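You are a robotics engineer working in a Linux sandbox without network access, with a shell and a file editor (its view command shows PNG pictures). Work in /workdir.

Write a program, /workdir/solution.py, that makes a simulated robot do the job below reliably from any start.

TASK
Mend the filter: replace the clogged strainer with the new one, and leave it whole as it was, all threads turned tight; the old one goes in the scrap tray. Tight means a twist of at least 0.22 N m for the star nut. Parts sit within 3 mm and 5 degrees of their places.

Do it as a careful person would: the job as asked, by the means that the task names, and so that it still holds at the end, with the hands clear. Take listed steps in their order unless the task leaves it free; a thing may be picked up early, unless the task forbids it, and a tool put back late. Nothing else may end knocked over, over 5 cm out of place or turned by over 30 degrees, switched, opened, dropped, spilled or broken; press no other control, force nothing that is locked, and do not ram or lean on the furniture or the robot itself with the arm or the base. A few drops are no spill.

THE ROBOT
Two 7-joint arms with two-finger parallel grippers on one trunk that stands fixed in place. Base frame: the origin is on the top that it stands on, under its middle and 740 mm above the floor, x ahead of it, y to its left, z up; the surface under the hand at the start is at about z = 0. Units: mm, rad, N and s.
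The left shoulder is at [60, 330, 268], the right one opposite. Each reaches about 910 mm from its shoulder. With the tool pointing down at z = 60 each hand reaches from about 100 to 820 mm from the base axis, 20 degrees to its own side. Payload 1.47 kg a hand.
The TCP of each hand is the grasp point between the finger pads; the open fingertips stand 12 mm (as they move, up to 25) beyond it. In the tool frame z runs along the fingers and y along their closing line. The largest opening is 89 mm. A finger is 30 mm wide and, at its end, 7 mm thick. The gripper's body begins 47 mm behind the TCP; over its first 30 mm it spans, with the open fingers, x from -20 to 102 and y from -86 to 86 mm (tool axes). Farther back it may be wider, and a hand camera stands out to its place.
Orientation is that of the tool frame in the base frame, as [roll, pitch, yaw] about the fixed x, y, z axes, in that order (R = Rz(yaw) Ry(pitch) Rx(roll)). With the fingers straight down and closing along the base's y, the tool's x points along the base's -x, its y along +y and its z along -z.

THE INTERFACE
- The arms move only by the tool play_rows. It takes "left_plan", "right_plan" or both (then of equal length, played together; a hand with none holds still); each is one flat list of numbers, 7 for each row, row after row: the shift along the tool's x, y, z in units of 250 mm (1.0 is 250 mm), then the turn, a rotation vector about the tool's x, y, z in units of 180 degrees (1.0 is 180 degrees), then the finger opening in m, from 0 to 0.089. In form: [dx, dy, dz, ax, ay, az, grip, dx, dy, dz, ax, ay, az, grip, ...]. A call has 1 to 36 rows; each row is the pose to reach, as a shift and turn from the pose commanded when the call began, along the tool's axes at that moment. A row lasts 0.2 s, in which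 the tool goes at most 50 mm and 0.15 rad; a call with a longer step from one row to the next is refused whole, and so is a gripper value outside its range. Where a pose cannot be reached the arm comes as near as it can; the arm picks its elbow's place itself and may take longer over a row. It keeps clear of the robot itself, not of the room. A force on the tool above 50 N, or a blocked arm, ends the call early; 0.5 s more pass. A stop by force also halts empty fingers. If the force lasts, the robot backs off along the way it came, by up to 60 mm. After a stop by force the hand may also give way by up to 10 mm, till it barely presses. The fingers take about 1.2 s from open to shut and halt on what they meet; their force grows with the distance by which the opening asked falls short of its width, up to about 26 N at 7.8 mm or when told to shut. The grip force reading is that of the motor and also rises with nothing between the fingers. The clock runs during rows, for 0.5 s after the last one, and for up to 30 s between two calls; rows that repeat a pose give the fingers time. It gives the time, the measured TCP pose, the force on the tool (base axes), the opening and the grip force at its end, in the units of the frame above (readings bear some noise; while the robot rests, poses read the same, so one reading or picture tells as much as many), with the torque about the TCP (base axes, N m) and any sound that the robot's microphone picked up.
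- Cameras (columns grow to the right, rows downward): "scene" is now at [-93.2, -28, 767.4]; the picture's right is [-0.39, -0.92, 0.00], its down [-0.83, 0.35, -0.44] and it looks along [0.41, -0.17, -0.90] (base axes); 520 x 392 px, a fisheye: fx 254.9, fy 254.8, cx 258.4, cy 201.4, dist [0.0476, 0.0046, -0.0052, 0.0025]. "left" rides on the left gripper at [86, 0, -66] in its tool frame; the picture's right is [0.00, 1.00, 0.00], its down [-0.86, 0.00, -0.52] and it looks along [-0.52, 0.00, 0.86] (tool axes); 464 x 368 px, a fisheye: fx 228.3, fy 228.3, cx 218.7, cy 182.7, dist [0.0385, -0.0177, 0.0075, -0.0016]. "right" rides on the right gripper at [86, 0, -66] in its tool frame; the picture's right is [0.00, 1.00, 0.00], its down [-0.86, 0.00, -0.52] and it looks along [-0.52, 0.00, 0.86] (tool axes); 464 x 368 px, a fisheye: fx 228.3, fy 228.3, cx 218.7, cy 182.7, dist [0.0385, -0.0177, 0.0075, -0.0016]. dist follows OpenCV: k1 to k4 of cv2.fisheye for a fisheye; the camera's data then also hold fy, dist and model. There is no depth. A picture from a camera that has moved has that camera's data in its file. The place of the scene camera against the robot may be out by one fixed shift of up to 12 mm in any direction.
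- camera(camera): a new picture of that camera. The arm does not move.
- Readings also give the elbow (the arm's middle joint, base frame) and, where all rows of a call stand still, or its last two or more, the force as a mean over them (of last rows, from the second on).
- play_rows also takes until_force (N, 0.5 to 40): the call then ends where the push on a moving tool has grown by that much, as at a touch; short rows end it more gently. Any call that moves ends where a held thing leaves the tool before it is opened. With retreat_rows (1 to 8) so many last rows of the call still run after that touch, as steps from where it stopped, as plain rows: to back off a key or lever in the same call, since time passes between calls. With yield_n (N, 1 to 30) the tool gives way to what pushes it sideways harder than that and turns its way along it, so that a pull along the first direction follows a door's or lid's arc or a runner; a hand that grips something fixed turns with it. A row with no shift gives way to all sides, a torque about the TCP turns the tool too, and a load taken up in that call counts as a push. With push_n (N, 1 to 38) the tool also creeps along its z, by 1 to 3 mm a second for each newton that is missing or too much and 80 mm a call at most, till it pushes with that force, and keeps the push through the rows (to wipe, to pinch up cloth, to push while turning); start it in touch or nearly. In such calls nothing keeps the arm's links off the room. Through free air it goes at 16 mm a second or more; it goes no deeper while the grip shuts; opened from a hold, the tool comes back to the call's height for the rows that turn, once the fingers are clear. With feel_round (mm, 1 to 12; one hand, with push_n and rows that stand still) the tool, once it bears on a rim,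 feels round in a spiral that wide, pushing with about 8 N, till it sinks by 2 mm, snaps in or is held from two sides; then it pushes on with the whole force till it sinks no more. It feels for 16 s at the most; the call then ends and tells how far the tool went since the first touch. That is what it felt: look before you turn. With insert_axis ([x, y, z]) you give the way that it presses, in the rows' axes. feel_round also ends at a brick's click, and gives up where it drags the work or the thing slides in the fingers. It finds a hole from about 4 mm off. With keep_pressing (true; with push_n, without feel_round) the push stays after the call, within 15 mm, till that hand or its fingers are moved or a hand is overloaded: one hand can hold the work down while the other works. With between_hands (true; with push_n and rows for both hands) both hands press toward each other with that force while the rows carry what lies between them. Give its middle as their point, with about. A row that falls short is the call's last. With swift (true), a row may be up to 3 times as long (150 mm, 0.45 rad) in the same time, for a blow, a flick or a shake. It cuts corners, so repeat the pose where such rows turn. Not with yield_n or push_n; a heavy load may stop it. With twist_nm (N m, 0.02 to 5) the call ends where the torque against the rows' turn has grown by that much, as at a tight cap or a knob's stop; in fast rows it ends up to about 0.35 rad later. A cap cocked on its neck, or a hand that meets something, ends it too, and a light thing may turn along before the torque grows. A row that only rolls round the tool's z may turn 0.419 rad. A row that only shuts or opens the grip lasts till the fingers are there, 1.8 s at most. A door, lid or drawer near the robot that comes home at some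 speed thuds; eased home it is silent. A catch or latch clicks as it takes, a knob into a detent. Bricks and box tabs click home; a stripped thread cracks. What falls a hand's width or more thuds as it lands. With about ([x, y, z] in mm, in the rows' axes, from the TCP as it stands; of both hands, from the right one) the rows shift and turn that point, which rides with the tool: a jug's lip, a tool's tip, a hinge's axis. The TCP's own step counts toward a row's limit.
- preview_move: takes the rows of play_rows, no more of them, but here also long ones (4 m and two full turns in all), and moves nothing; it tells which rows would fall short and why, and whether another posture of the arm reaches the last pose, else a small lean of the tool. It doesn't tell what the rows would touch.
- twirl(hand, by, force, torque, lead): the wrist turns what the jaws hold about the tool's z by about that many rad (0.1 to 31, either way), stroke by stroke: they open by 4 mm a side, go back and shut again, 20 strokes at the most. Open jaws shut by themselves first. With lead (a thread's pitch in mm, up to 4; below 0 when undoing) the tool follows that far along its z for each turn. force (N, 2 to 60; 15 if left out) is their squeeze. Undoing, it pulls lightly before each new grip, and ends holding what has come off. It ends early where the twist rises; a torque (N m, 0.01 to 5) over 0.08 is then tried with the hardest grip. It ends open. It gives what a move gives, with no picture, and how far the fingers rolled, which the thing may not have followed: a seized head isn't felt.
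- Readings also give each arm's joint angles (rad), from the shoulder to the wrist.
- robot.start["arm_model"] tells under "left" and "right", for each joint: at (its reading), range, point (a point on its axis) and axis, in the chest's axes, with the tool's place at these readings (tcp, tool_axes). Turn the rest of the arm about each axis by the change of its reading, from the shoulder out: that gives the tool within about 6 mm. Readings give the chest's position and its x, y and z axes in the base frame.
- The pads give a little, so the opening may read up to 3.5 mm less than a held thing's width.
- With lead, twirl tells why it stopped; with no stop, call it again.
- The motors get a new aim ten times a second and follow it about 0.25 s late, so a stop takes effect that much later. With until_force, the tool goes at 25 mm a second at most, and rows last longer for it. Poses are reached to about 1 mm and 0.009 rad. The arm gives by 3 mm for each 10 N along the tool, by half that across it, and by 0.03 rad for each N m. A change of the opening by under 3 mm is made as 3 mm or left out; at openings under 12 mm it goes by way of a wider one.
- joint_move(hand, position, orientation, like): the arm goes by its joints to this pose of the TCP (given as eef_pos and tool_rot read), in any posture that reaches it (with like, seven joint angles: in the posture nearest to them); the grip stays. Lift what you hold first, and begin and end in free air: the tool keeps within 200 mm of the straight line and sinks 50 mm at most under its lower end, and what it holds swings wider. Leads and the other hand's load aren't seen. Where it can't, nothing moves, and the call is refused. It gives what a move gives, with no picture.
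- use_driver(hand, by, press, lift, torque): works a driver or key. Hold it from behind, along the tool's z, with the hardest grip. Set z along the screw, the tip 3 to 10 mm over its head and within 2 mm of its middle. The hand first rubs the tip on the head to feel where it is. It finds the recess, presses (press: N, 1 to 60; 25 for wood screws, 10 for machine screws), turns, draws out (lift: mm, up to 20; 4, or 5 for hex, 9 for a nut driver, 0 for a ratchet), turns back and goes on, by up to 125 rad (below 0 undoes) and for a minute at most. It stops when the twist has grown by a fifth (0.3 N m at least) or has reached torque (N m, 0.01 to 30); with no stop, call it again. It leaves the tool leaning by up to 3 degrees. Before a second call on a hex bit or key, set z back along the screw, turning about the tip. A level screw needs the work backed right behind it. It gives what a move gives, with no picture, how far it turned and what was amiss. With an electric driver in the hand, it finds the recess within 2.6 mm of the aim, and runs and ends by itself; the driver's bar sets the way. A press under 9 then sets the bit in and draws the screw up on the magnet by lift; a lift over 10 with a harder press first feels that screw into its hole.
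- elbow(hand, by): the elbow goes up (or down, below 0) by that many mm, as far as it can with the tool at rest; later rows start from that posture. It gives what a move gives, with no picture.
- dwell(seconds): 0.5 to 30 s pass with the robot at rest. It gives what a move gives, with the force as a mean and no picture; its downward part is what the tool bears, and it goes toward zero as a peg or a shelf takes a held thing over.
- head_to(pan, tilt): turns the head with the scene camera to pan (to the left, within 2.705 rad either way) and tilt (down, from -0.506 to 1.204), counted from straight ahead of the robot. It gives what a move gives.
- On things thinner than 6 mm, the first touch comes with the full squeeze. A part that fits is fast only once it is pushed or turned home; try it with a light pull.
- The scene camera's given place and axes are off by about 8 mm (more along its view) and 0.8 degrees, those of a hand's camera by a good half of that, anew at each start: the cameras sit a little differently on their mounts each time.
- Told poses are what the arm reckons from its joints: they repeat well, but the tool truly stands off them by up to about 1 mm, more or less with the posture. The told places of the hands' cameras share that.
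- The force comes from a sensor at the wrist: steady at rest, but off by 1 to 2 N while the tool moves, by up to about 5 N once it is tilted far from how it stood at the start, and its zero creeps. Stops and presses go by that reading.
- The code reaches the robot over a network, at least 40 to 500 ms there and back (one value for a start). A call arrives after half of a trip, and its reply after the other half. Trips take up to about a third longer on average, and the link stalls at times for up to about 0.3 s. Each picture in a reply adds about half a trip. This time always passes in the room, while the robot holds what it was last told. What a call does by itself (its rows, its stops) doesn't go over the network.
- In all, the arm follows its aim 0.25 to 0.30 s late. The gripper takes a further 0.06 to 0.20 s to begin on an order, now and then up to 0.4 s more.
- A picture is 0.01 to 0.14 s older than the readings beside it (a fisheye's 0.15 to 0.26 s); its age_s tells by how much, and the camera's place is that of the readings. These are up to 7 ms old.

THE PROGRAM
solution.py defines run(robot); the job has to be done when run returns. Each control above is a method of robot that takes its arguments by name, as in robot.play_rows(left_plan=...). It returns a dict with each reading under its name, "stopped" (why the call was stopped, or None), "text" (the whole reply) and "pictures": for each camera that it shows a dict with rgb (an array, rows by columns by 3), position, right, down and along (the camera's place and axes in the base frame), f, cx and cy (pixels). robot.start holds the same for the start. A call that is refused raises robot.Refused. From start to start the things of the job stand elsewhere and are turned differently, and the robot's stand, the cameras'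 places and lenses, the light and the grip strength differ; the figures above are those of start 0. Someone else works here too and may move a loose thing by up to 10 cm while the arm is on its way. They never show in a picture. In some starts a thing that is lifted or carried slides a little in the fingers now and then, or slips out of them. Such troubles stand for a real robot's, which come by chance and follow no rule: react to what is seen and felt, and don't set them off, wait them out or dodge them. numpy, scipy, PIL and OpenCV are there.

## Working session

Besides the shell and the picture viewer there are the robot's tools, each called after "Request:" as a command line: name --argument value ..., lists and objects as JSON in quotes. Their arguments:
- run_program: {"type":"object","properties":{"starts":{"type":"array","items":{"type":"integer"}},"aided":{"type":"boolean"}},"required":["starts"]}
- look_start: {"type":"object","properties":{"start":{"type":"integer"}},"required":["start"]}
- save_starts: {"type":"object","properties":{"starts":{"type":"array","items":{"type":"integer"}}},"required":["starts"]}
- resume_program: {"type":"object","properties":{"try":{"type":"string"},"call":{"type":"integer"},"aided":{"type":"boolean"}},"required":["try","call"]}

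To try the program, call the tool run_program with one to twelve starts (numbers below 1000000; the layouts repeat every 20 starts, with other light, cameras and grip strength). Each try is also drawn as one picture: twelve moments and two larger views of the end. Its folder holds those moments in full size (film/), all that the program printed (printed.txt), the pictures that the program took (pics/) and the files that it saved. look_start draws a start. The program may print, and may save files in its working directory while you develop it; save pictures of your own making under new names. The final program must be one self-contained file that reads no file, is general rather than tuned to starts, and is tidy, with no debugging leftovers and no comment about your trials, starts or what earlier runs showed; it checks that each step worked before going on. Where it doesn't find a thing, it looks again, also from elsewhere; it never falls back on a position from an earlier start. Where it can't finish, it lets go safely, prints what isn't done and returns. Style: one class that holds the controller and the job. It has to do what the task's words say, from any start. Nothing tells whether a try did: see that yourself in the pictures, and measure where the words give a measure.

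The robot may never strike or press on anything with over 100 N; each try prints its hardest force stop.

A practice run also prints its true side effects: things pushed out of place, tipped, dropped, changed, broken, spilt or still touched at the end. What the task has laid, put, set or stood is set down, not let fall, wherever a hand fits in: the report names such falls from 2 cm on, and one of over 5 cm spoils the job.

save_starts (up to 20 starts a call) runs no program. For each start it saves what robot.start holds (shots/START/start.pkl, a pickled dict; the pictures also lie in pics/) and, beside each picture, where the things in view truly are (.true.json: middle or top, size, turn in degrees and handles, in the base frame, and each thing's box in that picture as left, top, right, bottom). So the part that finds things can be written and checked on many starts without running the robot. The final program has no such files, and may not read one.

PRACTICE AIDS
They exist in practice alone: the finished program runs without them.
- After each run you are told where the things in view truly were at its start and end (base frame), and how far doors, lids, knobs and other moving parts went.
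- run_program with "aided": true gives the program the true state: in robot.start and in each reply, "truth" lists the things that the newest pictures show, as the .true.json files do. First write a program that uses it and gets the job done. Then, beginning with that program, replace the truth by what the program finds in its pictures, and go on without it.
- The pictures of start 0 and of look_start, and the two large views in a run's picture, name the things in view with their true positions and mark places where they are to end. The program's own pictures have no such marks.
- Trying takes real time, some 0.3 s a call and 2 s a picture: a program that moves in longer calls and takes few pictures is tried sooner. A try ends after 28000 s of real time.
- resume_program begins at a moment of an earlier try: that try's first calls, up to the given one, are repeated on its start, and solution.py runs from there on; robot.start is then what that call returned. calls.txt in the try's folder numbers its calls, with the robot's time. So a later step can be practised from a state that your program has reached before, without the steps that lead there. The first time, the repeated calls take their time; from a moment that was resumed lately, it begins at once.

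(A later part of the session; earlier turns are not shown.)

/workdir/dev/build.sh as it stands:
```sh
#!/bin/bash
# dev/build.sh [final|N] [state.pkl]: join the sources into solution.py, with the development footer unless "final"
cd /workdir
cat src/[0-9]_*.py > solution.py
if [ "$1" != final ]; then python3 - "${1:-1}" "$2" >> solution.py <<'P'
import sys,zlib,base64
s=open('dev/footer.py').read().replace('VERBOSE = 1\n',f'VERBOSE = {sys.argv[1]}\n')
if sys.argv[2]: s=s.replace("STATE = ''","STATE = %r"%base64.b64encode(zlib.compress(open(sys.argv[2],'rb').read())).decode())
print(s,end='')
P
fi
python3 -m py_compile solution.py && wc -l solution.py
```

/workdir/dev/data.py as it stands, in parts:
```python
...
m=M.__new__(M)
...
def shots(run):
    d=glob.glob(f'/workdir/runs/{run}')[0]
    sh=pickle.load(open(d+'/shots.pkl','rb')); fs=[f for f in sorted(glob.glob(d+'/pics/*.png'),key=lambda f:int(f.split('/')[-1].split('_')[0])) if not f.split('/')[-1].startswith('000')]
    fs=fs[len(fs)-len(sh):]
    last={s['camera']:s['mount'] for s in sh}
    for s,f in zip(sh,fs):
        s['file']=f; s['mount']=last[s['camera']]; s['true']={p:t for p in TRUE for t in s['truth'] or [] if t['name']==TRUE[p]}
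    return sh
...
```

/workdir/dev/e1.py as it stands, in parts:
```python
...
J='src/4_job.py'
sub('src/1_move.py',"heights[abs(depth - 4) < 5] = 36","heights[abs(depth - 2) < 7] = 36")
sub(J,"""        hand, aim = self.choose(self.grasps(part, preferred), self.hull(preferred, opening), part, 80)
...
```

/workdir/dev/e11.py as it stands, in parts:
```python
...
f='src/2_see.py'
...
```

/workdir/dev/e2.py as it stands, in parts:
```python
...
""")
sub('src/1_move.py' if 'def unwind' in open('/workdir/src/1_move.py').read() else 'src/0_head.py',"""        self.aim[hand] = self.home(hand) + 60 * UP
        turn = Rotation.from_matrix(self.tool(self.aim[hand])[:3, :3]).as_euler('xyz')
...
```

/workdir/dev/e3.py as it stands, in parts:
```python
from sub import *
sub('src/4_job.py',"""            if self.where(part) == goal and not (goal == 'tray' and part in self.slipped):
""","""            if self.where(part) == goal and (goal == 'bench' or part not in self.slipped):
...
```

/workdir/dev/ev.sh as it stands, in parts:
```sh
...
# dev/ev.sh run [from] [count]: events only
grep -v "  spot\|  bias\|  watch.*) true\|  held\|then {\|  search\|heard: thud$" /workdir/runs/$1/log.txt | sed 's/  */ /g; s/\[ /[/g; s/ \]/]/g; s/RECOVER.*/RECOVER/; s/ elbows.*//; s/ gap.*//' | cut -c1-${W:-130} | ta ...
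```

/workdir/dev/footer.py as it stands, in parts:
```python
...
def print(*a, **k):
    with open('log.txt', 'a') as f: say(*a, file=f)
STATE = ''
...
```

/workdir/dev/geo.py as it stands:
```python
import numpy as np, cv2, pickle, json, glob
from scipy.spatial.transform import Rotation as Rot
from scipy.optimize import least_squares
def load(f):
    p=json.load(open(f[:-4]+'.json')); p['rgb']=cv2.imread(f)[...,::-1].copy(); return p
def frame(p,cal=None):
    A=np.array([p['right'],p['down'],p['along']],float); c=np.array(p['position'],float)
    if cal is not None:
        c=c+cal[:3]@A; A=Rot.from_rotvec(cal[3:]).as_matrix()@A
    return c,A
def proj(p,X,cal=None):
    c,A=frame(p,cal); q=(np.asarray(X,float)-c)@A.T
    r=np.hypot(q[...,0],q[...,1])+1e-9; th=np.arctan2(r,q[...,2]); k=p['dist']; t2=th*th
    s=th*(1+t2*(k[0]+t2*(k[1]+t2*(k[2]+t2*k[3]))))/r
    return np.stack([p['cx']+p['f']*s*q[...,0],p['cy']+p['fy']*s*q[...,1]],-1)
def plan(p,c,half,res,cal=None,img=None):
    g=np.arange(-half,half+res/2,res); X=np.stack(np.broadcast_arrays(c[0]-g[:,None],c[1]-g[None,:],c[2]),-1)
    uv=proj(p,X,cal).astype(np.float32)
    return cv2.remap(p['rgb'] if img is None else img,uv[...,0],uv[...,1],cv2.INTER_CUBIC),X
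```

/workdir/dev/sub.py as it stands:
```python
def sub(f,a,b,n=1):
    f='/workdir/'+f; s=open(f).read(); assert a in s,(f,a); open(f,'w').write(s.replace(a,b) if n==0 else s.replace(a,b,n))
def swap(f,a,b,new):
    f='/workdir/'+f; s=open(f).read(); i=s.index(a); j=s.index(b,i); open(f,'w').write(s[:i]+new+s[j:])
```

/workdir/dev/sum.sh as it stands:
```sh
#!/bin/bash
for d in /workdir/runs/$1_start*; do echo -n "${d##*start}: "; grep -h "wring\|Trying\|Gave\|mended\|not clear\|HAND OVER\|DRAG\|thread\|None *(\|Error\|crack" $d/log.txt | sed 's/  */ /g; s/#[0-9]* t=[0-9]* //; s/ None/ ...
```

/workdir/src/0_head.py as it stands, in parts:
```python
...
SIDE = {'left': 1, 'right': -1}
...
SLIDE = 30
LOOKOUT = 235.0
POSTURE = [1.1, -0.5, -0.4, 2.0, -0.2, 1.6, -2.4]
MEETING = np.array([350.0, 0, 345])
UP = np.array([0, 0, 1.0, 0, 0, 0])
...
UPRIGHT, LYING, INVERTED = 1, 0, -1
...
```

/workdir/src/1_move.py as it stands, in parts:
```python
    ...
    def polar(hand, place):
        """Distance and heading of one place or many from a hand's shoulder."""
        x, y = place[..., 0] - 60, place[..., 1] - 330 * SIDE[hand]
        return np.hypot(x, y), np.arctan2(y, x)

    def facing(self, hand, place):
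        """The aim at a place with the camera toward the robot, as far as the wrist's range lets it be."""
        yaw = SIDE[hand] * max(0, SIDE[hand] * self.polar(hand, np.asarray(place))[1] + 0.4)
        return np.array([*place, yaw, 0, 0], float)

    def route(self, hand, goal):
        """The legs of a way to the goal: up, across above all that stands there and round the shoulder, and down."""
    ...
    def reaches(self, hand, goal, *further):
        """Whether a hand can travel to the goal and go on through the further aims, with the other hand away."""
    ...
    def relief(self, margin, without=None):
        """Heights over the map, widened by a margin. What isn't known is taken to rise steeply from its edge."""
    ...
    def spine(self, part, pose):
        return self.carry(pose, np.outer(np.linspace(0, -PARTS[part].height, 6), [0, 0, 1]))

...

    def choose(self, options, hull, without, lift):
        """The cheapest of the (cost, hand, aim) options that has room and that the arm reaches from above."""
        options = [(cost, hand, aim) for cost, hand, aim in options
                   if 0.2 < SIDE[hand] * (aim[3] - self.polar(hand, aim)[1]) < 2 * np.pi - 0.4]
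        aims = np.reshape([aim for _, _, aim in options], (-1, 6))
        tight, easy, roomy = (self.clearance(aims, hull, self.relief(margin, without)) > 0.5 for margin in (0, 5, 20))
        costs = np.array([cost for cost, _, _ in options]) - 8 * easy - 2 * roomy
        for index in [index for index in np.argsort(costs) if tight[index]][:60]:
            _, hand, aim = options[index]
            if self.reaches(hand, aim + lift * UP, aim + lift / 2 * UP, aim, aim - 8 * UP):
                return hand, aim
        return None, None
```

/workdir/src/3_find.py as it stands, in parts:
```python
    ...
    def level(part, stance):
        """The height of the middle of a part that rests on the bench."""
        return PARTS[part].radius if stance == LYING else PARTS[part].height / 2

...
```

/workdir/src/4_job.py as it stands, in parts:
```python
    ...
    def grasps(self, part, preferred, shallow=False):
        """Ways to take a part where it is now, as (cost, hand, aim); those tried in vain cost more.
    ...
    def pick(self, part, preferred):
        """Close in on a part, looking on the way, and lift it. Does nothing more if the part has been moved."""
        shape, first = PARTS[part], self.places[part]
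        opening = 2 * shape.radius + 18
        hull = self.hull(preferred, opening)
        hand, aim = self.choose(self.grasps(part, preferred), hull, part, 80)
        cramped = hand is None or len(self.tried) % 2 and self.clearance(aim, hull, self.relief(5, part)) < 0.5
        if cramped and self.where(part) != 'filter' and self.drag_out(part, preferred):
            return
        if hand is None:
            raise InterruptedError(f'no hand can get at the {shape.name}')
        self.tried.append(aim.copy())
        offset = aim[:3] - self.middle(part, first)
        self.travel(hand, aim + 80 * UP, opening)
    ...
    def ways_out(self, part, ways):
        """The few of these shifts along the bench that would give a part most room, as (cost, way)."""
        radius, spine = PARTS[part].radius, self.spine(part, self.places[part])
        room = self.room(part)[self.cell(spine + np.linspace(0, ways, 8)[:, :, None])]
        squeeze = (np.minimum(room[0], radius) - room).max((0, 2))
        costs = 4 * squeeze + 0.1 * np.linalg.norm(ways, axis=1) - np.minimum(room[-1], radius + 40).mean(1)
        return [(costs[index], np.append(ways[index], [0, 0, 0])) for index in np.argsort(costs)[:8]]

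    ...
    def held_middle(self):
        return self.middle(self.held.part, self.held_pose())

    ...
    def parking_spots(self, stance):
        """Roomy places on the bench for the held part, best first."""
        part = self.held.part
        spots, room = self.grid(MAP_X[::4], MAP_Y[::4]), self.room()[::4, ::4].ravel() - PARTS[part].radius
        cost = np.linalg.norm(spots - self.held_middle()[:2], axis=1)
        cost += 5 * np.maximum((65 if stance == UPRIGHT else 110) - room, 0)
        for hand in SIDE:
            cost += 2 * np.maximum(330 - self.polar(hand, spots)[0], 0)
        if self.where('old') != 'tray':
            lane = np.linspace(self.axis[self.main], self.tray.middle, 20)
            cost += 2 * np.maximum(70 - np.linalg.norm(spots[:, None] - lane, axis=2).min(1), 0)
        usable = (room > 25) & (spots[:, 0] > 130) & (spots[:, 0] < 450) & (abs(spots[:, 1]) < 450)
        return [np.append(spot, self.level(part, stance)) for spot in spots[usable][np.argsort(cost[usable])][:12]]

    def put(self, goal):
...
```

View /workdir/runs/054_start184/film.png

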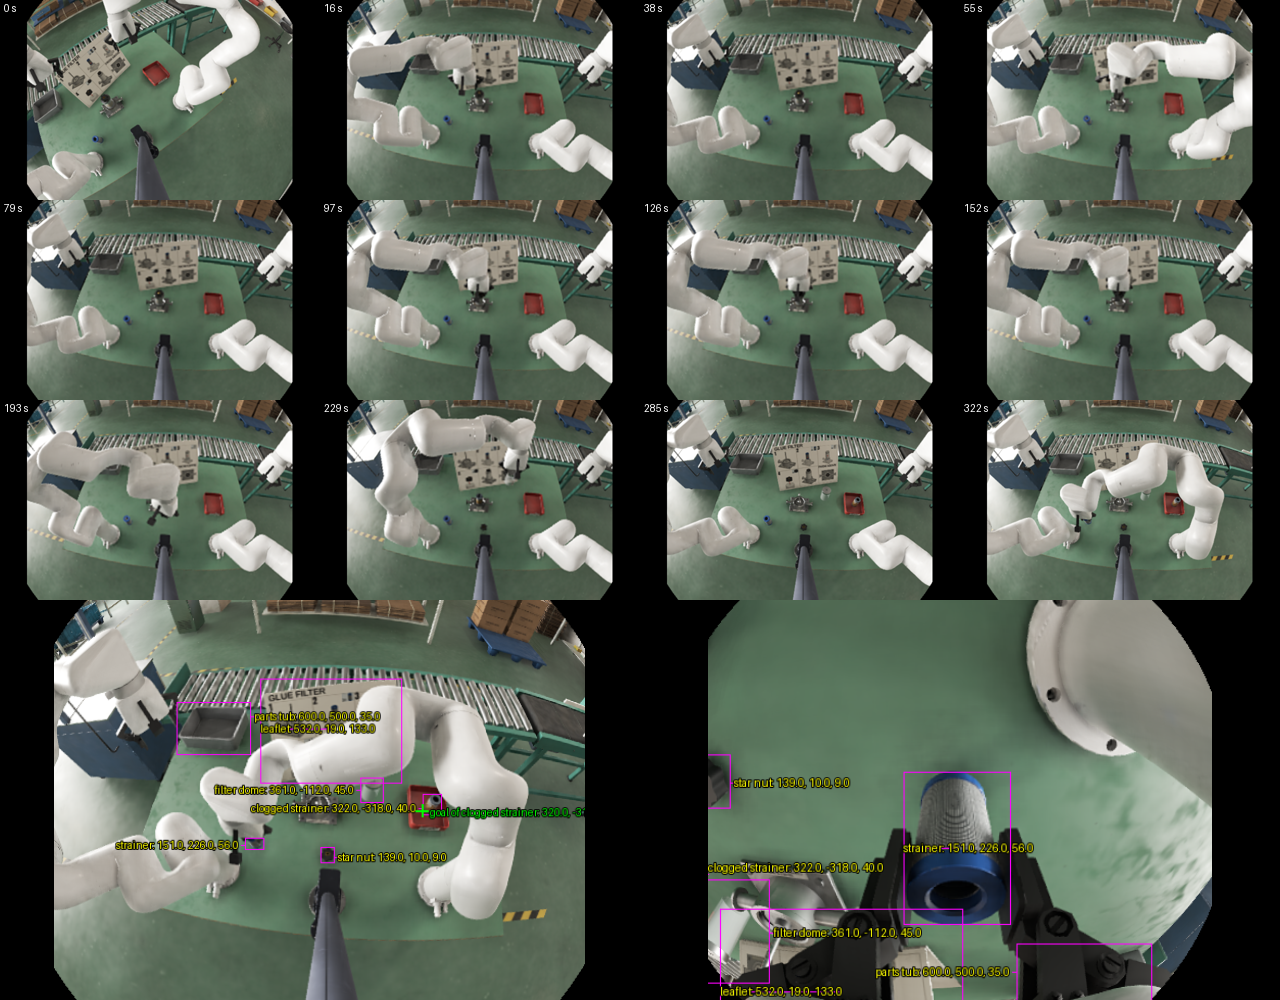

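View /workdir/runs/054_start189/film.png

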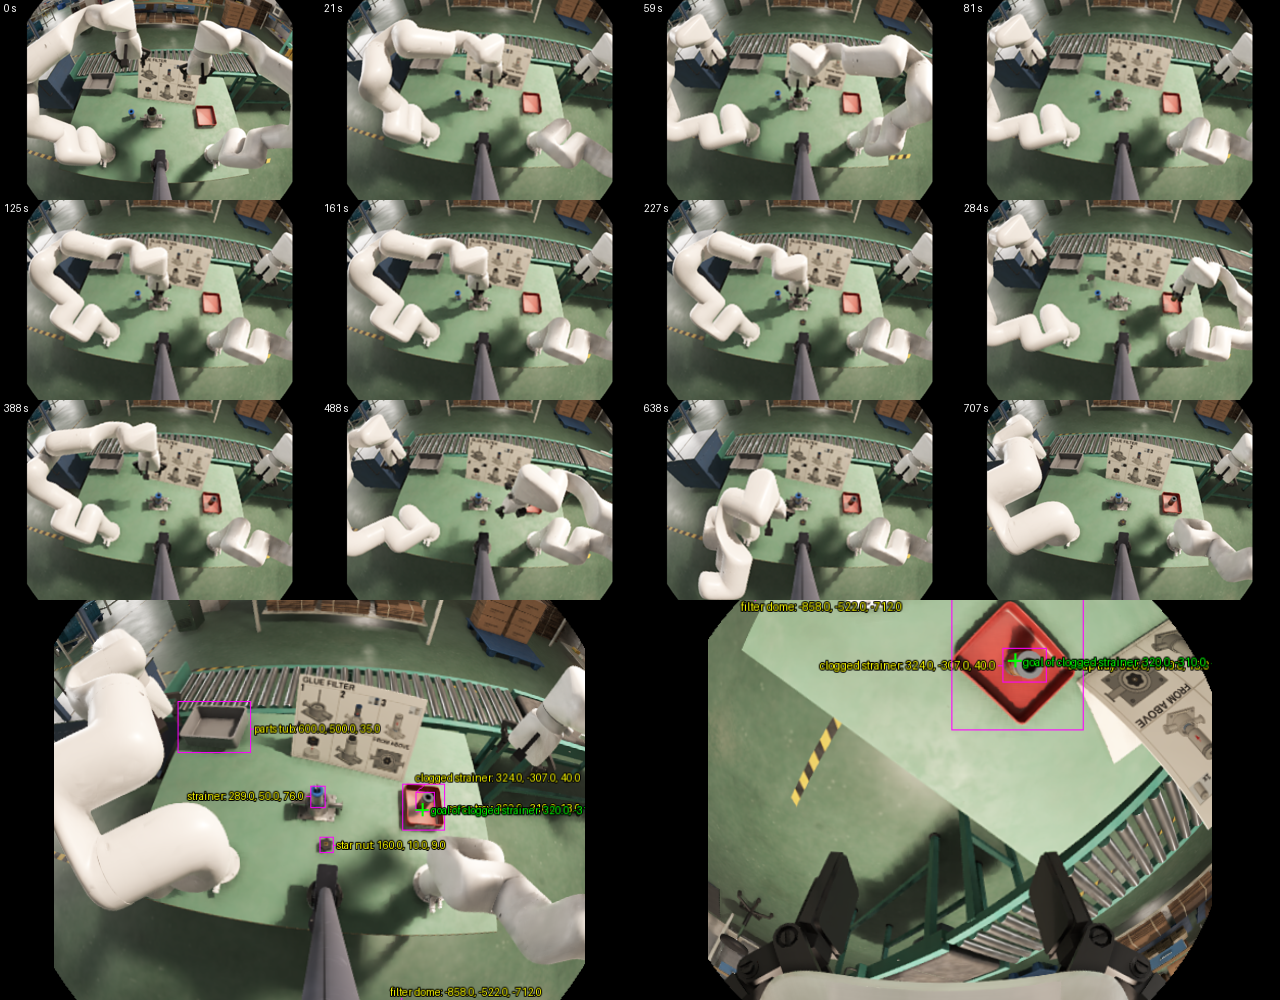

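```bash
cd /workdir && python3 - <<'E'
for r,a,b in (('054_start184',180,240),('054_start189',205,262)):
    L=[l.split() for l in open(f'runs/{r}/calls.txt')]
    print(r,' '.join(f"{l[0]}:{float(l[1]):.0f}{l[3][0:2] if l[3]!='preview_move' else 'V'}" for l in L[a:b]))
E
dev/build.sh 2
```

```text
054_start184 181:282dw 182:282ca 183:284pl 184:285dw 185:285ca 186:285V 187:286V 188:286V 189:286V 190:286V 191:286V 192:286V 193:286V 194:286V 195:286V 196:290pl 197:291dw 198:291ca 199:294pl 200:295dw 201:295ca 202:298pl 203:299dw 204:299ca 205:300pl 206:301pl 207:302dw 208:303ca 209:304pl 210:304V 211:304V 212:304V 213:304V 214:304V 215:304V 216:304V 217:304V 218:304V 219:304V 220:304V 221:304V 222:304V 223:305V 224:305V 225:305V 226:305V 227:305V 228:305V 229:305V 230:305V 231:305V 232:305V 233:305V 234:305V 235:305V 236:306V 237:306V 238:306V 239:306V 240:306V
054_start189 206:330pl 207:335pl 208:336dw 209:337ca 210:338pl 211:340pl 212:341dw 213:341ca 214:341V 215:344pl 216:345pl 217:346dw 218:346ca 219:349pl 220:350dw 221:350ca 222:354pl 223:355dw 224:355ca 225:356pl 226:358pl 227:359dw 228:360ca 229:361pl 230:361V 231:363pl 232:366dw 233:368pl 234:370pl 235:370V 236:371pl 237:372dw 238:372ca 239:374V 240:375pl 241:376dw 242:376ca 243:378V 244:379pl 245:380dw 246:380ca 247:382V 248:384pl 249:385dw 250:385ca 251:387V 252:388pl 253:389dw 254:390ca 255:391V 256:393pl 257:394dw 258:394ca 259:396V 260:399pl 261:400dw 262:400ca
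1497 solution.py
```

Request:
run_program --starts '[184]'

```text
start 184: the program ran to its end; ended at 319 s after 464 calls; force stops 0; side effects: wj mesh is still touched; picture: runs/055_start184/film.png
truly, at the start (base frame, mm): strainer middle [151.0, 225.0, 36.0], turned 145.0 degrees; filter dome middle [290.0, 50.0, 85.0], turned -90.0 degrees; star nut middle [290.0, 50.0, 139.0], turned -90.0 degrees; clogged strainer middle [290.0, 50.0, 76.0], turned -90.0 degrees; scrap top [320.0, -310.0, 4.0], turned -90.0 degrees; scrap tray middle [320.0, -310.0, 18.0], turned -90.0 degrees; leaflet middle [532.0, 19.0, 133.0], turned -74.0 degrees
truly, at the end (base frame, mm): strainer middle [151.0, 226.0, 56.0], turned 145.0 degrees; filter dome middle [361.0, -112.0, 45.0], turned -90.0 degrees; star nut middle [139.0, 10.0, 9.0], turned 114.0 degrees; clogged strainer middle [322.0, -316.0, 40.0], turned -110.0 degrees; scrap top [320.0, -310.0, 4.0], turned -90.0 degrees; leaflet middle [532.0, 19.0, 133.0], turned -74.0 degrees; parts tub middle [600.0, 500.0, 35.0], turned -3.0 degrees
```

```bash
cd /workdir && awk '/STEP transfer new/{f=1} f' runs/055_start184/log.txt | sed 's/  */ /g' | cut -c1-200 | uniq -c | head -30; awk '/STEP transfer new/{f=1} f' runs/055_start184/log.txt | grep preview | sed 's/[0-9.]\+/N/g' | sort | uniq -c | sort -rn | head; cd dev; cat > t45.py <<'E'
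from data import *
sh=shots('055_start184')
st=pickle.load(open(sorted(glob.glob('/workdir/runs/055_start184/state_*.pkl'),key=lambda f:int(f.split('_')[-1][:-4]))[-1],'rb'))
vars(m).update(st); m.readings={'right_finger_gap':38,'left_finger_gap':89}
if __name__=='__main__':
  print(m.aim,m.held)
  H=m.relief(0)
  im=cv2.resize(H.clip(0,255).astype(np.uint8)[::-1,::-1],None,fx=3,fy=3,interpolation=0); cv2.imwrite('/workdir/my/z.png',im)
  for goal in ([290,50,221,1.2,0,0],[300,-100,100,1.2,0,0]):
    print([ (l[0],l[-1],l[:,2].max()) for l in m.route('right',np.array(goal,float))])
E
python3 t45.py
```

```text
      1 #185 t=283 STEP transfer new filter
      1  preview left hand would fall short: row 3, 4, 5, 6 (row 3: the arm would meet the robot's body; short by 106.0 mm and 0.279 rad; another p
      1  preview left hand would fall short: row 3, 4, 5, 6 (row 3: the arm would meet the robot's body; short by 84.0 mm and 0.087 rad; no clear p
      1  preview left hand would fall short: row 3, 4, 5, 6 (row 3: the arm would meet the robot's body; short by 123.0 mm and 0.07 rad; no clear p
      1  preview left hand would fall short: row 3, 4, 5, 6 (row 3: the arm would meet the robot's body; short by 123.0 mm and 0.262 rad; another p
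      1  preview left hand would fall short: row 3, 4, 5, 6 (row 3: the arm would meet the robot's body; short by 109.0 mm and 0.419 rad; another p
      1  preview left hand would fall short: row 7, 8 (row 7: joint 2, 4 at its end (1 is at the shoulder); short by 31.0 mm and 0.0 rad; another p
      1  preview left hand would fall short: row 8, 9 (row 8: joint 2, 4 at its end (1 is at the shoulder); short by 31.0 mm and 0.0 rad; another p
      1  preview left hand would fall short: row 7, 8, 9, 10 (row 7: the arm would meet the robot's body; short by 16.0 mm and 0.14 rad; no clear p
      1  preview left hand would fall short: row 8, 9, 10, 11 (row 8: the arm would meet the robot's body; short by 37.0 mm and 0.367 rad; no clear
      1 #195 t=283 choose right [150.64 226.62 71.94 0. 0. -0. ] elbows [-90.0, 519.2, 443.0] [-111.9, -439.0, 485.1]
      1 #198 t=289 watch new r [150.07 226.4 35.91] 0.0 (0.83, 1.0) true None
      1 #201 t=293 watch new r [150.26 226.22 35.81] 0.0 (0.83, 1.0) true None
      1 #204 t=296 watch new r [150.55 226.45 35.66] 0.1 (0.72, 1.0) true None
      1 #208 t=300 hold new [0.61 1.03 0.44] [0.09 0.07] mid [150.77 227.15 35.56] true None gap 37.5 26.9 F [-0.51 -0.09 0.35] [(0.79, 0.95)]
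      3  preview right hand would fall short: row 1, 2 (row 1: the arm would meet the other arm; short by 50.0 mm and 0.0 rad; another posture of t
      1  preview right hand would fall short: row 1, 2, 3 (row 1: the arm would meet the other arm; short by 50.0 mm and 0.0 rad; another posture o
      1  preview right hand would fall short: row 2, 3, 4, 5 (row 2: the arm would meet the other arm; short by 90.0 mm and 0.0 rad; another postur
      1  preview right hand would fall short: row 2, 3, 4, 5, 6, 7, 8, 9, 10, 11 (row 2: the arm would meet the other arm; short by 90.0 mm and 0.0
      1  preview right hand would fall short: row 1, 2, 3, 4, 5, 6, 7, 8, 9, 10, 11, 12 (row 1: the arm would meet the other arm; short by 10.0 mm 
      1  preview right hand would fall short: row 1, 2, 3, 4, 5, 6, 7, 8, 9, 10, 11, 12, 13 (row 1: the arm would meet the other arm; short by 50.0
      1  preview right hand would fall short: row 2, 3, 4, 5, 6, 7, 8, 9, 10, 11, 12, 13, 14, 15 (row 2: the arm would meet the other arm; short by
      1  preview right hand would fall short: row 2, 3, 4, 5, 6, 7, 8, 9, 10, 11, 12, 13, 14, 15, 16 (row 2: the arm would meet the other arm; shor
      1  preview right hand would fall short: row 1, 2, 3, 4, 5, 6, 7, 8, 9, 10, 11, 12, 13 (row 1: the arm would meet the other arm; short by 10.0
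      1 #220 t=301 choose None None elbows [-90.0, 519.2, 443.0] [123.1, -159.0, 504.0]
      2  preview right hand would fall short: row 1 (row 1: the arm would meet the other arm; short by 5.0 mm and 0.0 rad; another posture of the a
      1  preview right hand would fall short: row 1, 2, 3, 4, 5, 6 (row 1: the arm would meet the other arm; short by 5.0 mm and 0.0 rad; another p
      1  preview right hand would fall short: row 1, 2, 3, 4, 5, 6, 7, 8 (row 1: the arm would meet the other arm; short by 5.0 mm and 0.0 rad; ano
      1  preview right hand would fall short: row 1, 2, 3, 4, 5, 6, 7, 8, 9 (row 1: the arm would meet the other arm; short by 5.0 mm and 0.0 rad; 
      1  preview right hand would fall short: row 1, 2, 3, 4, 5, 6, 7, 8, 9, 10 (row 1: the arm would meet the other arm; short by 5.0 mm and 0.0 r
     24       preview right hand would fall short: row N, N, N, N, N, N, N, N, N, N, N, N, N (row N: the arm would meet the other arm; short by N 
     24       preview right hand would fall short: row N, N, N, N, N, N, N, N, N, N, N (row N: the arm would meet the other arm; short by N mm and 
     24       preview right hand would fall short: row N, N, N, N, N, N, N, N, N, N (row N: the arm would meet the other arm; short by N mm and N r
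     24       preview right hand would fall short: row N, N, N, N, N, N, N, N, N (row N: the arm would meet the other arm; short by N mm and N rad; 
     20       preview right hand would fall short: row N (row N: the arm would meet the other arm; short by N mm and N rad; another posture of the a
     18       preview right hand would fall short: row N, N, N, N, N, N, N, N, N, N, N, N, N, N, N (row N: the arm would meet the other arm; short
     18       preview right hand would fall short: row N, N, N, N, N, N, N (row N: the arm would meet the other arm; short by N mm and N rad; no cle
     16       preview right hand would fall short: row N, N, N, N, N, N, N, N, N, N, N, N, N, N, N, N (row N: the arm would meet the other arm; 
     16       preview right hand would fall short: row N, N, N, N, N, N, N, N, N, N, N, N, N, N (row N: the arm would meet the other arm; short by 
     14       preview right hand would fall short: row N, N, N, N, N, N, N, N (row N: the arm would meet the other arm; short by N mm and N rad; ano
{'left': array([300.06, 449.94, 339.85,   0.86,   0.  ,  -0.  ]), 'right': array([150.54, 226.46,  91.94,   0.  ,   0.  ,  -0.  ])} namespace(hand='right', part='new', pose=array([[-0.4 ,  0.92,  0.  ,  0.61],
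       [ 0.92,  0.4 ,  0.  ,  1.03],
       [ 0.  ,  0.  , -1.  ,  0.44],
       [ 0.  ,  0.  ,  0.  ,  1.  ]]))
[(array([150.54, 226.46, 131.82,   0.  ,   0.  ,  -0.  ]), array([290.  ,  50.  , 251.46,   1.2 ,   0.  ,   0.  ]), np.float64(251.46184184165156)), (array([290. ,  50. , 221. ,   1.2,   0. ,   0. ]), array([290. ,  50. , 221. ,   1.2,   0. ,   0. ]), np.float64(221.0))]
[(array([150.54, 226.46, 129.21,   0.  ,   0.  ,  -0.  ]), array([ 300.  , -100.  ,  166.47,    1.2 ,    0.  ,    0.  ]), np.float64(166.47218717828395)), (array([ 300.  , -100.  ,  133.24,    1.2 ,    0.  ,    0.  ]), array([ 300. , -100. ,  100. ,    1.2,    0. ,    0. ]), np.float64(133.23609358914197))]
```

View /workdir/my/z.png

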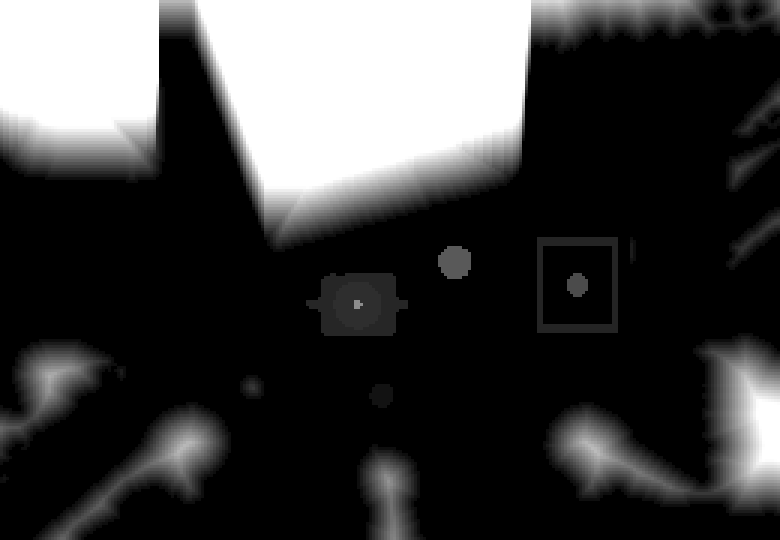

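```bash
cd /workdir && cat > dev/e4.py <<'E'
from sub import *
M,J='src/1_move.py','src/4_job.py'
sub('src/0_head.py',"LOOKOUT = 235.0\n","LOOKOUT = 235.0\nCARRYING = 275.0\n")
sub(M,'''    def choose(self, options, hull, without, lift):
        """The cheapest of the (cost, hand, aim) options that has room and that the arm reaches from above."""
''','''    def choose(self, options, hull, without, lift, leave=0):
        """The cheapest of the (cost, hand, aim) options that has room, and that the arm can come down to by lift.

        It must then also be able to go straight up to the height leave.
        """
''')
sub(M,"""            if self.reaches(hand, aim + lift * UP, aim + lift / 2 * UP, aim, aim - 8 * UP):
""","""            if self.reaches(hand, *aim + np.outer([lift, lift / 2, 0, -8, max(leave - aim[2], 0)], UP)):
""")
sub(M,"""    def facing(self, hand, place):""",'''    def crowding(self, places):
        """How far places lie inside the range round the shoulders where the arms are in their own way."""
        return sum(np.maximum(330 - self.polar(hand, places)[0], 0) for hand in SIDE)

    def facing(self, hand, place):''')
sub(J,"self.choose(self.grasps(part, preferred), hull, part, 80)","self.choose(self.grasps(part, preferred), hull, part, 80, CARRYING)")
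sub(J,"""        return [(costs[index], np.append(ways""","""        costs += 0.3 * self.crowding(spine.mean(0) + ways)
        return [(costs[index], np.append(ways""")
sub(J,"""        cost += 5 * np.maximum((65 if stance == UPRIGHT else 110) - room, 0)
        for hand in SIDE:
            cost += 2 * np.maximum(330 - self.polar(hand, spots)[0], 0)
""","""        cost += 5 * np.maximum((65 if stance == UPRIGHT else 110) - room, 0) + 2 * self.crowding(spots)
""")
sub(J,"""        return [np.append(spot, self.level(part, stance)) for spot in spots[usable][np.argsort(cost[usable])][:12]]
""","""        best = [*spots[usable][np.argsort(cost[usable])][:12], self.held_middle()[:2]]
        return [np.append(spot, self.level(part, stance)) for spot in best]
""")
sub(J,'''"""Roomy places on the bench for the held part, best first."""''','''"""Roomy places on the bench for the held part, best first, and last of all the place right under it."""''')
E
cd dev && python3 e4.py && cd .. && cp runs/055_start184/state_185.pkl my/s184.pkl && dev/build.sh 2 my/s184.pkl && awk 'length>120{print FILENAME": "FNR}' src/*.py; grep -n -B1 -A8 "def reaches" src/1_move.py | grep -n "len(aims)"; sed -n '183,187p' runs/055_start184/calls.txt
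```

```text
1505 solution.py
6:131-        aims = np.vstack([aims[::-1][::max(3, len(aims) // 30 + 1)][::-1], *further])
183 281.5 s play_rows
184 282.6 s dwell
185 282.6 s camera
186 282.9 s preview_move
187 283.1 s preview_move
```

Request:
resume_program --try "055_start184" --call 185

```text
start 184: the program ran to its end; ended at 507 s after 140 calls; force stops 0; side effects: none; picture: runs/056_start184/film.png
truly, at the start (base frame, mm): strainer middle [151.0, 225.0, 36.0], turned 145.0 degrees; filter dome middle [290.0, 50.0, 85.0], turned -90.0 degrees; star nut middle [290.0, 50.0, 139.0], turned -90.0 degrees; clogged strainer middle [290.0, 50.0, 76.0], turned -90.0 degrees; scrap top [320.0, -310.0, 4.0], turned -90.0 degrees; scrap tray middle [320.0, -310.0, 18.0], turned -90.0 degrees; leaflet middle [532.0, 19.0, 133.0], turned -74.0 degrees
truly, at the end (base frame, mm): strainer middle [290.0, 50.0, 76.0], turned -35.0 degrees; filter dome middle [290.0, 49.0, 85.0], turned -90.0 degrees; star nut middle [290.0, 50.0, 139.0], turned 126.0 degrees; clogged strainer middle [322.0, -316.0, 40.0], turned -110.0 degrees; scrap top [320.0, -310.0, 4.0], turned -90.0 degrees; scrap tray middle [320.0, -310.0, 18.0], turned -90.0 degrees; parts tub middle [600.0, 500.0, 35.0], turned -3.0 degrees
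```

```bash
cd /workdir && sed 's/  */ /g; s/ true None//' runs/056_start184/log.txt | grep -v "regrip\|watch\|stopped: st" | cut -c1-150 | sed -n '10,34p'; for r in 024_start4 033_start104 037_start124 040_start144 033_start111 035_start111 040_start131 047_start151 053_start171; do [ -f runs/$r/log.txt ] && (echo -n "$r: "; awk '/STEP transfer new/{f=1} f&&/choose/{print; exit}' runs/$r/log.txt | sed 's/  */ /g; s/elbows.*//'); done
```

```text
 preview left hand would fall short: row 8, 9, 10, 11, 12 (row 8: the arm would meet the robot's body; short by 37.0 mm and 0.367 rad; anot
 preview right hand would fall short: row 10 (row 10: the arm would meet the other arm; short by 113.0 mm and 0.0 rad; another posture of t
 preview right hand would fall short: row 6, 7, 8, 9, 10 (row 6: the arm would meet the other arm; short by 12.0 mm and 0.017 rad; another 
 preview right hand would fall short: row 6, 7, 8, 9, 10 (row 6: the arm would meet the other arm; short by 5.0 mm and 0.017 rad; another p
 preview right hand would fall short: row 6, 7, 8, 9, 10 (row 6: the arm would meet the other arm; short by 4.0 mm and 0.0 rad; another pos
 preview right hand would fall short: row 6, 7, 8, 9, 10 (row 6: the arm would meet the other arm; short by 14.0 mm and 0.035 rad; another 
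 preview left hand would fall short: row 8, 9, 10, 11, 12, 13, 14 (row 8: the arm would meet the robot's body; short by 6.0 mm and 0.07 rad
#16 t=0 choose right [150.64 226.62 71.94 -3.14 0. 0. ] elbows [-90.1, 518.8, 443.3] [-112.1, -439.1, 485.1]
#29 t=302 hold new [ 0.03 -1.01 0.36] [-0.07 0.05] mid [149.44 227.83 35.74] gap 37.5 27.9 F [-0.17 0.29 0.43] [(0.77, 0.76)]
#31 t=303 choose right [289.29 52.58 221.36 0. 0. 0. ] elbows [-90.1, 518.8, 443.3] [192.8, -167.8, 478.8]
#35 t=311 held new [0.18 0.82 1.26] [-0.88 -0.36] mid [288.45 53.8 190.05] gap 37.5 28.3 F [-0.31 0.37 -0.3 ] [(0.7, 0.99)]
#40 t=323 held new [0.26 0.99 1.6 ] [-0.3 -0.62] mid [289.9 52.14 74.8 ] gap 37.5 27.4 F [-0.35 0.15 0.31] [(0.68, 0.95)]
#44 t=327 STEP transfer dome filter
 #45 LOW ELBOW right [41.0, -621.1, 327.0] [300.3, -450.1, 341.0]
#47 t=332 choose left [ 360.49 -111.13 81.95 0. 0. 0. ] elbows [-90.1, 518.8, 443.3] [-102.0, -485.2, 463.0]
#60 t=350 hold dome [-0.89 1.36 -8.11] [-0.24 -0.08] mid [ 360.25 -110.3 44.81] gap 55.9 27.3 F [-0.11 0.05 -0.17] [(0.86, 0.7), (0.55, 0.36)]
#62 t=352 choose left [288.62 49.4 230.89 0. 0. 0. ] elbows [102.9, 175.0, 518.1] [-102.9, -486.0, 462.8]
#66 t=356 held dome [-0.94 1.31 -8.32] [-0.31 -0.16] mid [288.54 50.71 200.23] gap 55.9 27.5 F [-0.15 -0.07 -1.79] [(0.86, 0.76)]
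#71 t=368 held dome [-1.02 1.04 -8.31] [-0.37 -0.09] mid [289.47 49.99 85.02] gap 55.9 27.3 F [-0.42 0.26 -0.42] [(0.84, 0.76)]
#75 t=372 STEP transfer nut filter
#76 t=372 choose left [138.57 10.97 27.04 1.05 0. -0. ] elbows [82.8, 387.8, 559.0] [-102.9, -486.0, 462.8]
#90 t=388 hold nut [-0.13 0.72 8.82] [-0.11 -0.09] mid [137.47 11.49 9.17] gap 39.7 27.5 F [-0.13 0.14 0.18] [(0.87, 0.5), (0.31, 0.88)]
#92 t=389 choose left [289.8 50.78 175.82 1.57 0. 0. ] elbows [70.0, 303.0, 563.8] [-103.1, -486.1, 462.0]
#96 t=394 held nut [-0.14 0.39 8.04] [ 1.08 -0.06] mid [289.07 50.88 164.96] gap 39.7 28.0 F [-0.2 0.29 -0.66] [(0.86, 0.46)]
#101 t=399 held nut [-0.14 0.18 8.98] [ 1.76 -0.09] mid [289.51 51.08 146.62] gap 39.7 28.4 F [-0.06 0.31 -0.32] [(0.84, 0.5)]
024_start4: 033_start104: 037_start124: #196 t=330 choose right [150.44 223.71 71.99 0. 0. 0. ] 
040_start144: #196 t=372 choose right [150.72 223.73 71.94 0. 0. 0. ] 
035_start111: #186 t=322 choose left [146.14 191.64 71.94 0. 0. -0. ] 
040_start131: #249 t=475 choose left [146.06 190.78 71.96 0. 0. 0. ] 
047_start151: #185 t=330 choose left [145.12 190.17 71.97 0. 0. -0. ] 
053_start171: #186 t=296 choose left [145.08 190.59 72.03 0. 0. -0. ] 
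```

```bash
cd /workdir && grep -h "wring\|thread\|heard" runs/056_start184/log.txt runs/047_start148/log.txt | sed 's/  */ /g' | cut -c1-150; echo; for f in runs/0[12]*/log.txt runs/03[01]*/log.txt; do grep -h "wring" $f | tail -1 | grep "(" | sed "s|^|${f:5:12} |; s/  */ /g; s/#[0-9]* t=[0-9]* //" | tr '\n' ' '; grep -h "thread.*True (" $f | tail -1 | sed 's/.*thread/thread/'; done | grep wring | cut -c1-140 | tail -42
```

```text
#103 t=402 thread False True None
#134 t=497 wring 0.428 4 None None 28.4
#293 t=481 thread False False None
#304 t=512 thread True True None
#338 t=616 wring 0.418 7 None None 27.6

024_start10/ wring 0.396 20 (240 50 139 t0 y172) (240 50 139 t0 y154) 21.9 024_start11/ wring 0.382 20 (290 50 139 t0 y167) (290 50 139 t0 y
030_start30/ wring 0.477 20 (240 50 139 t0 y125) (240 50 139 t0 y104) 27.7 thread False True (240 50 146 t0 y87)
```

```bash
cd /workdir && python3 - <<'E'
import glob,re,pickle,numpy as np
for f in sorted(glob.glob('runs/0[23]*/log.txt')):
    t=re.sub(' +',' ',open(f).read())
    w=re.findall(r'wring ([\d.]+) (\d+) \((\d+) (\d+) (\d+) t\d+ y(-?\d+)\) \(\d+ \d+ (\d+) t\d+ y(-?\d+)',t); th=re.findall(r'thread \w+ True \(\d+ \d+ (\d+) t\d+ y(-?\d+)',t)
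    if w: print(f[5:17],th[-1:],[(x[0],x[1],x[5],x[7],x[6]) for x in w],end=' | ')
print()
np.set_printoptions(precision=2,suppress=True,linewidth=200)
for r in ('056_start184','047_start148','047_start141'):
    for f in glob.glob(f'runs/{r}/wring_*.pkl'):
        a=np.array(pickle.load(open(f,'rb'))); print(r,a[:,2],a[:,3])
E
grep -n "torque grew\|STEP tighten\|wring" runs/056_start184/log.txt runs/047_start148/log.txt runs/047_start141/log.txt | cut -c1-110
```

```text
024_start10/ [] [('0.396', '20', '172', '154', '139')] | 024_start11/ [] [('0.382', '20', '167', '154', '139')] | 024_start12/ [] [('0.409', '20', '112', '93', '139')] | 024_start3/l [] [('0.345', '23', '173', '153', '139')] | 024_start5/l [] [('0.367', '20', '174', '156', '139')] | 024_start7/l [] [('0.511', '20', '173', '164', '139')] | 024_start8/l [] [('0.416', '20', '148', '130', '139')] | 029_start28/ [('146', '74')] [('0.360', '22', '112', '90', '139')] | 030_start30/ [('146', '87')] [('0.477', '20', '125', '104', '139')] | 036_start112 [('146', '156')] [('0.420', '4', '-173', '-175', '139')] | 
056_start184 [0.6  0.72 0.65 0.6 ] [4.   3.97 3.93 3.9 ]
047_start148 [0.37 0.35 0.25 0.21 0.47 0.59 0.64] [4.   3.97 3.94 3.9  3.88 3.86 3.83]
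047_start141 [0.68 0.67 0.7  0.62] [3.99 3.96 3.93 3.9 ]
runs/056_start184/log.txt:52:#107 t=406 STEP tighten
runs/056_start184/log.txt:63:   #129 t=490.1 stopped: stopped in row 5 (left hand): the torque grew by the amo
runs/056_start184/log.txt:65:#134 t=497   wring 0.428 4 None None 28.4
runs/047_start148/log.txt:80:#308 t=516 STEP tighten
runs/047_start148/log.txt:81:   #330 t=606.1 stopped: stopped in row 5 (left hand): the torque grew by the amo
runs/047_start148/log.txt:82:#338 t=616   wring 0.418 7 None None 27.6
runs/047_start141/log.txt:69:#278 t=438 STEP tighten
runs/047_start141/log.txt:70:   #300 t=525.9 stopped: stopped in row 5 (left hand): the torque grew by the amo
runs/047_start141/log.txt:71:#305 t=533   wring 0.445 4 None None 24.9
```

```bash
cd /workdir && dev/build.sh 1 && cp -r src old/src_057 && grep -c "^STATE = ''" solution.py
```

```text
1505 solution.py
1
```

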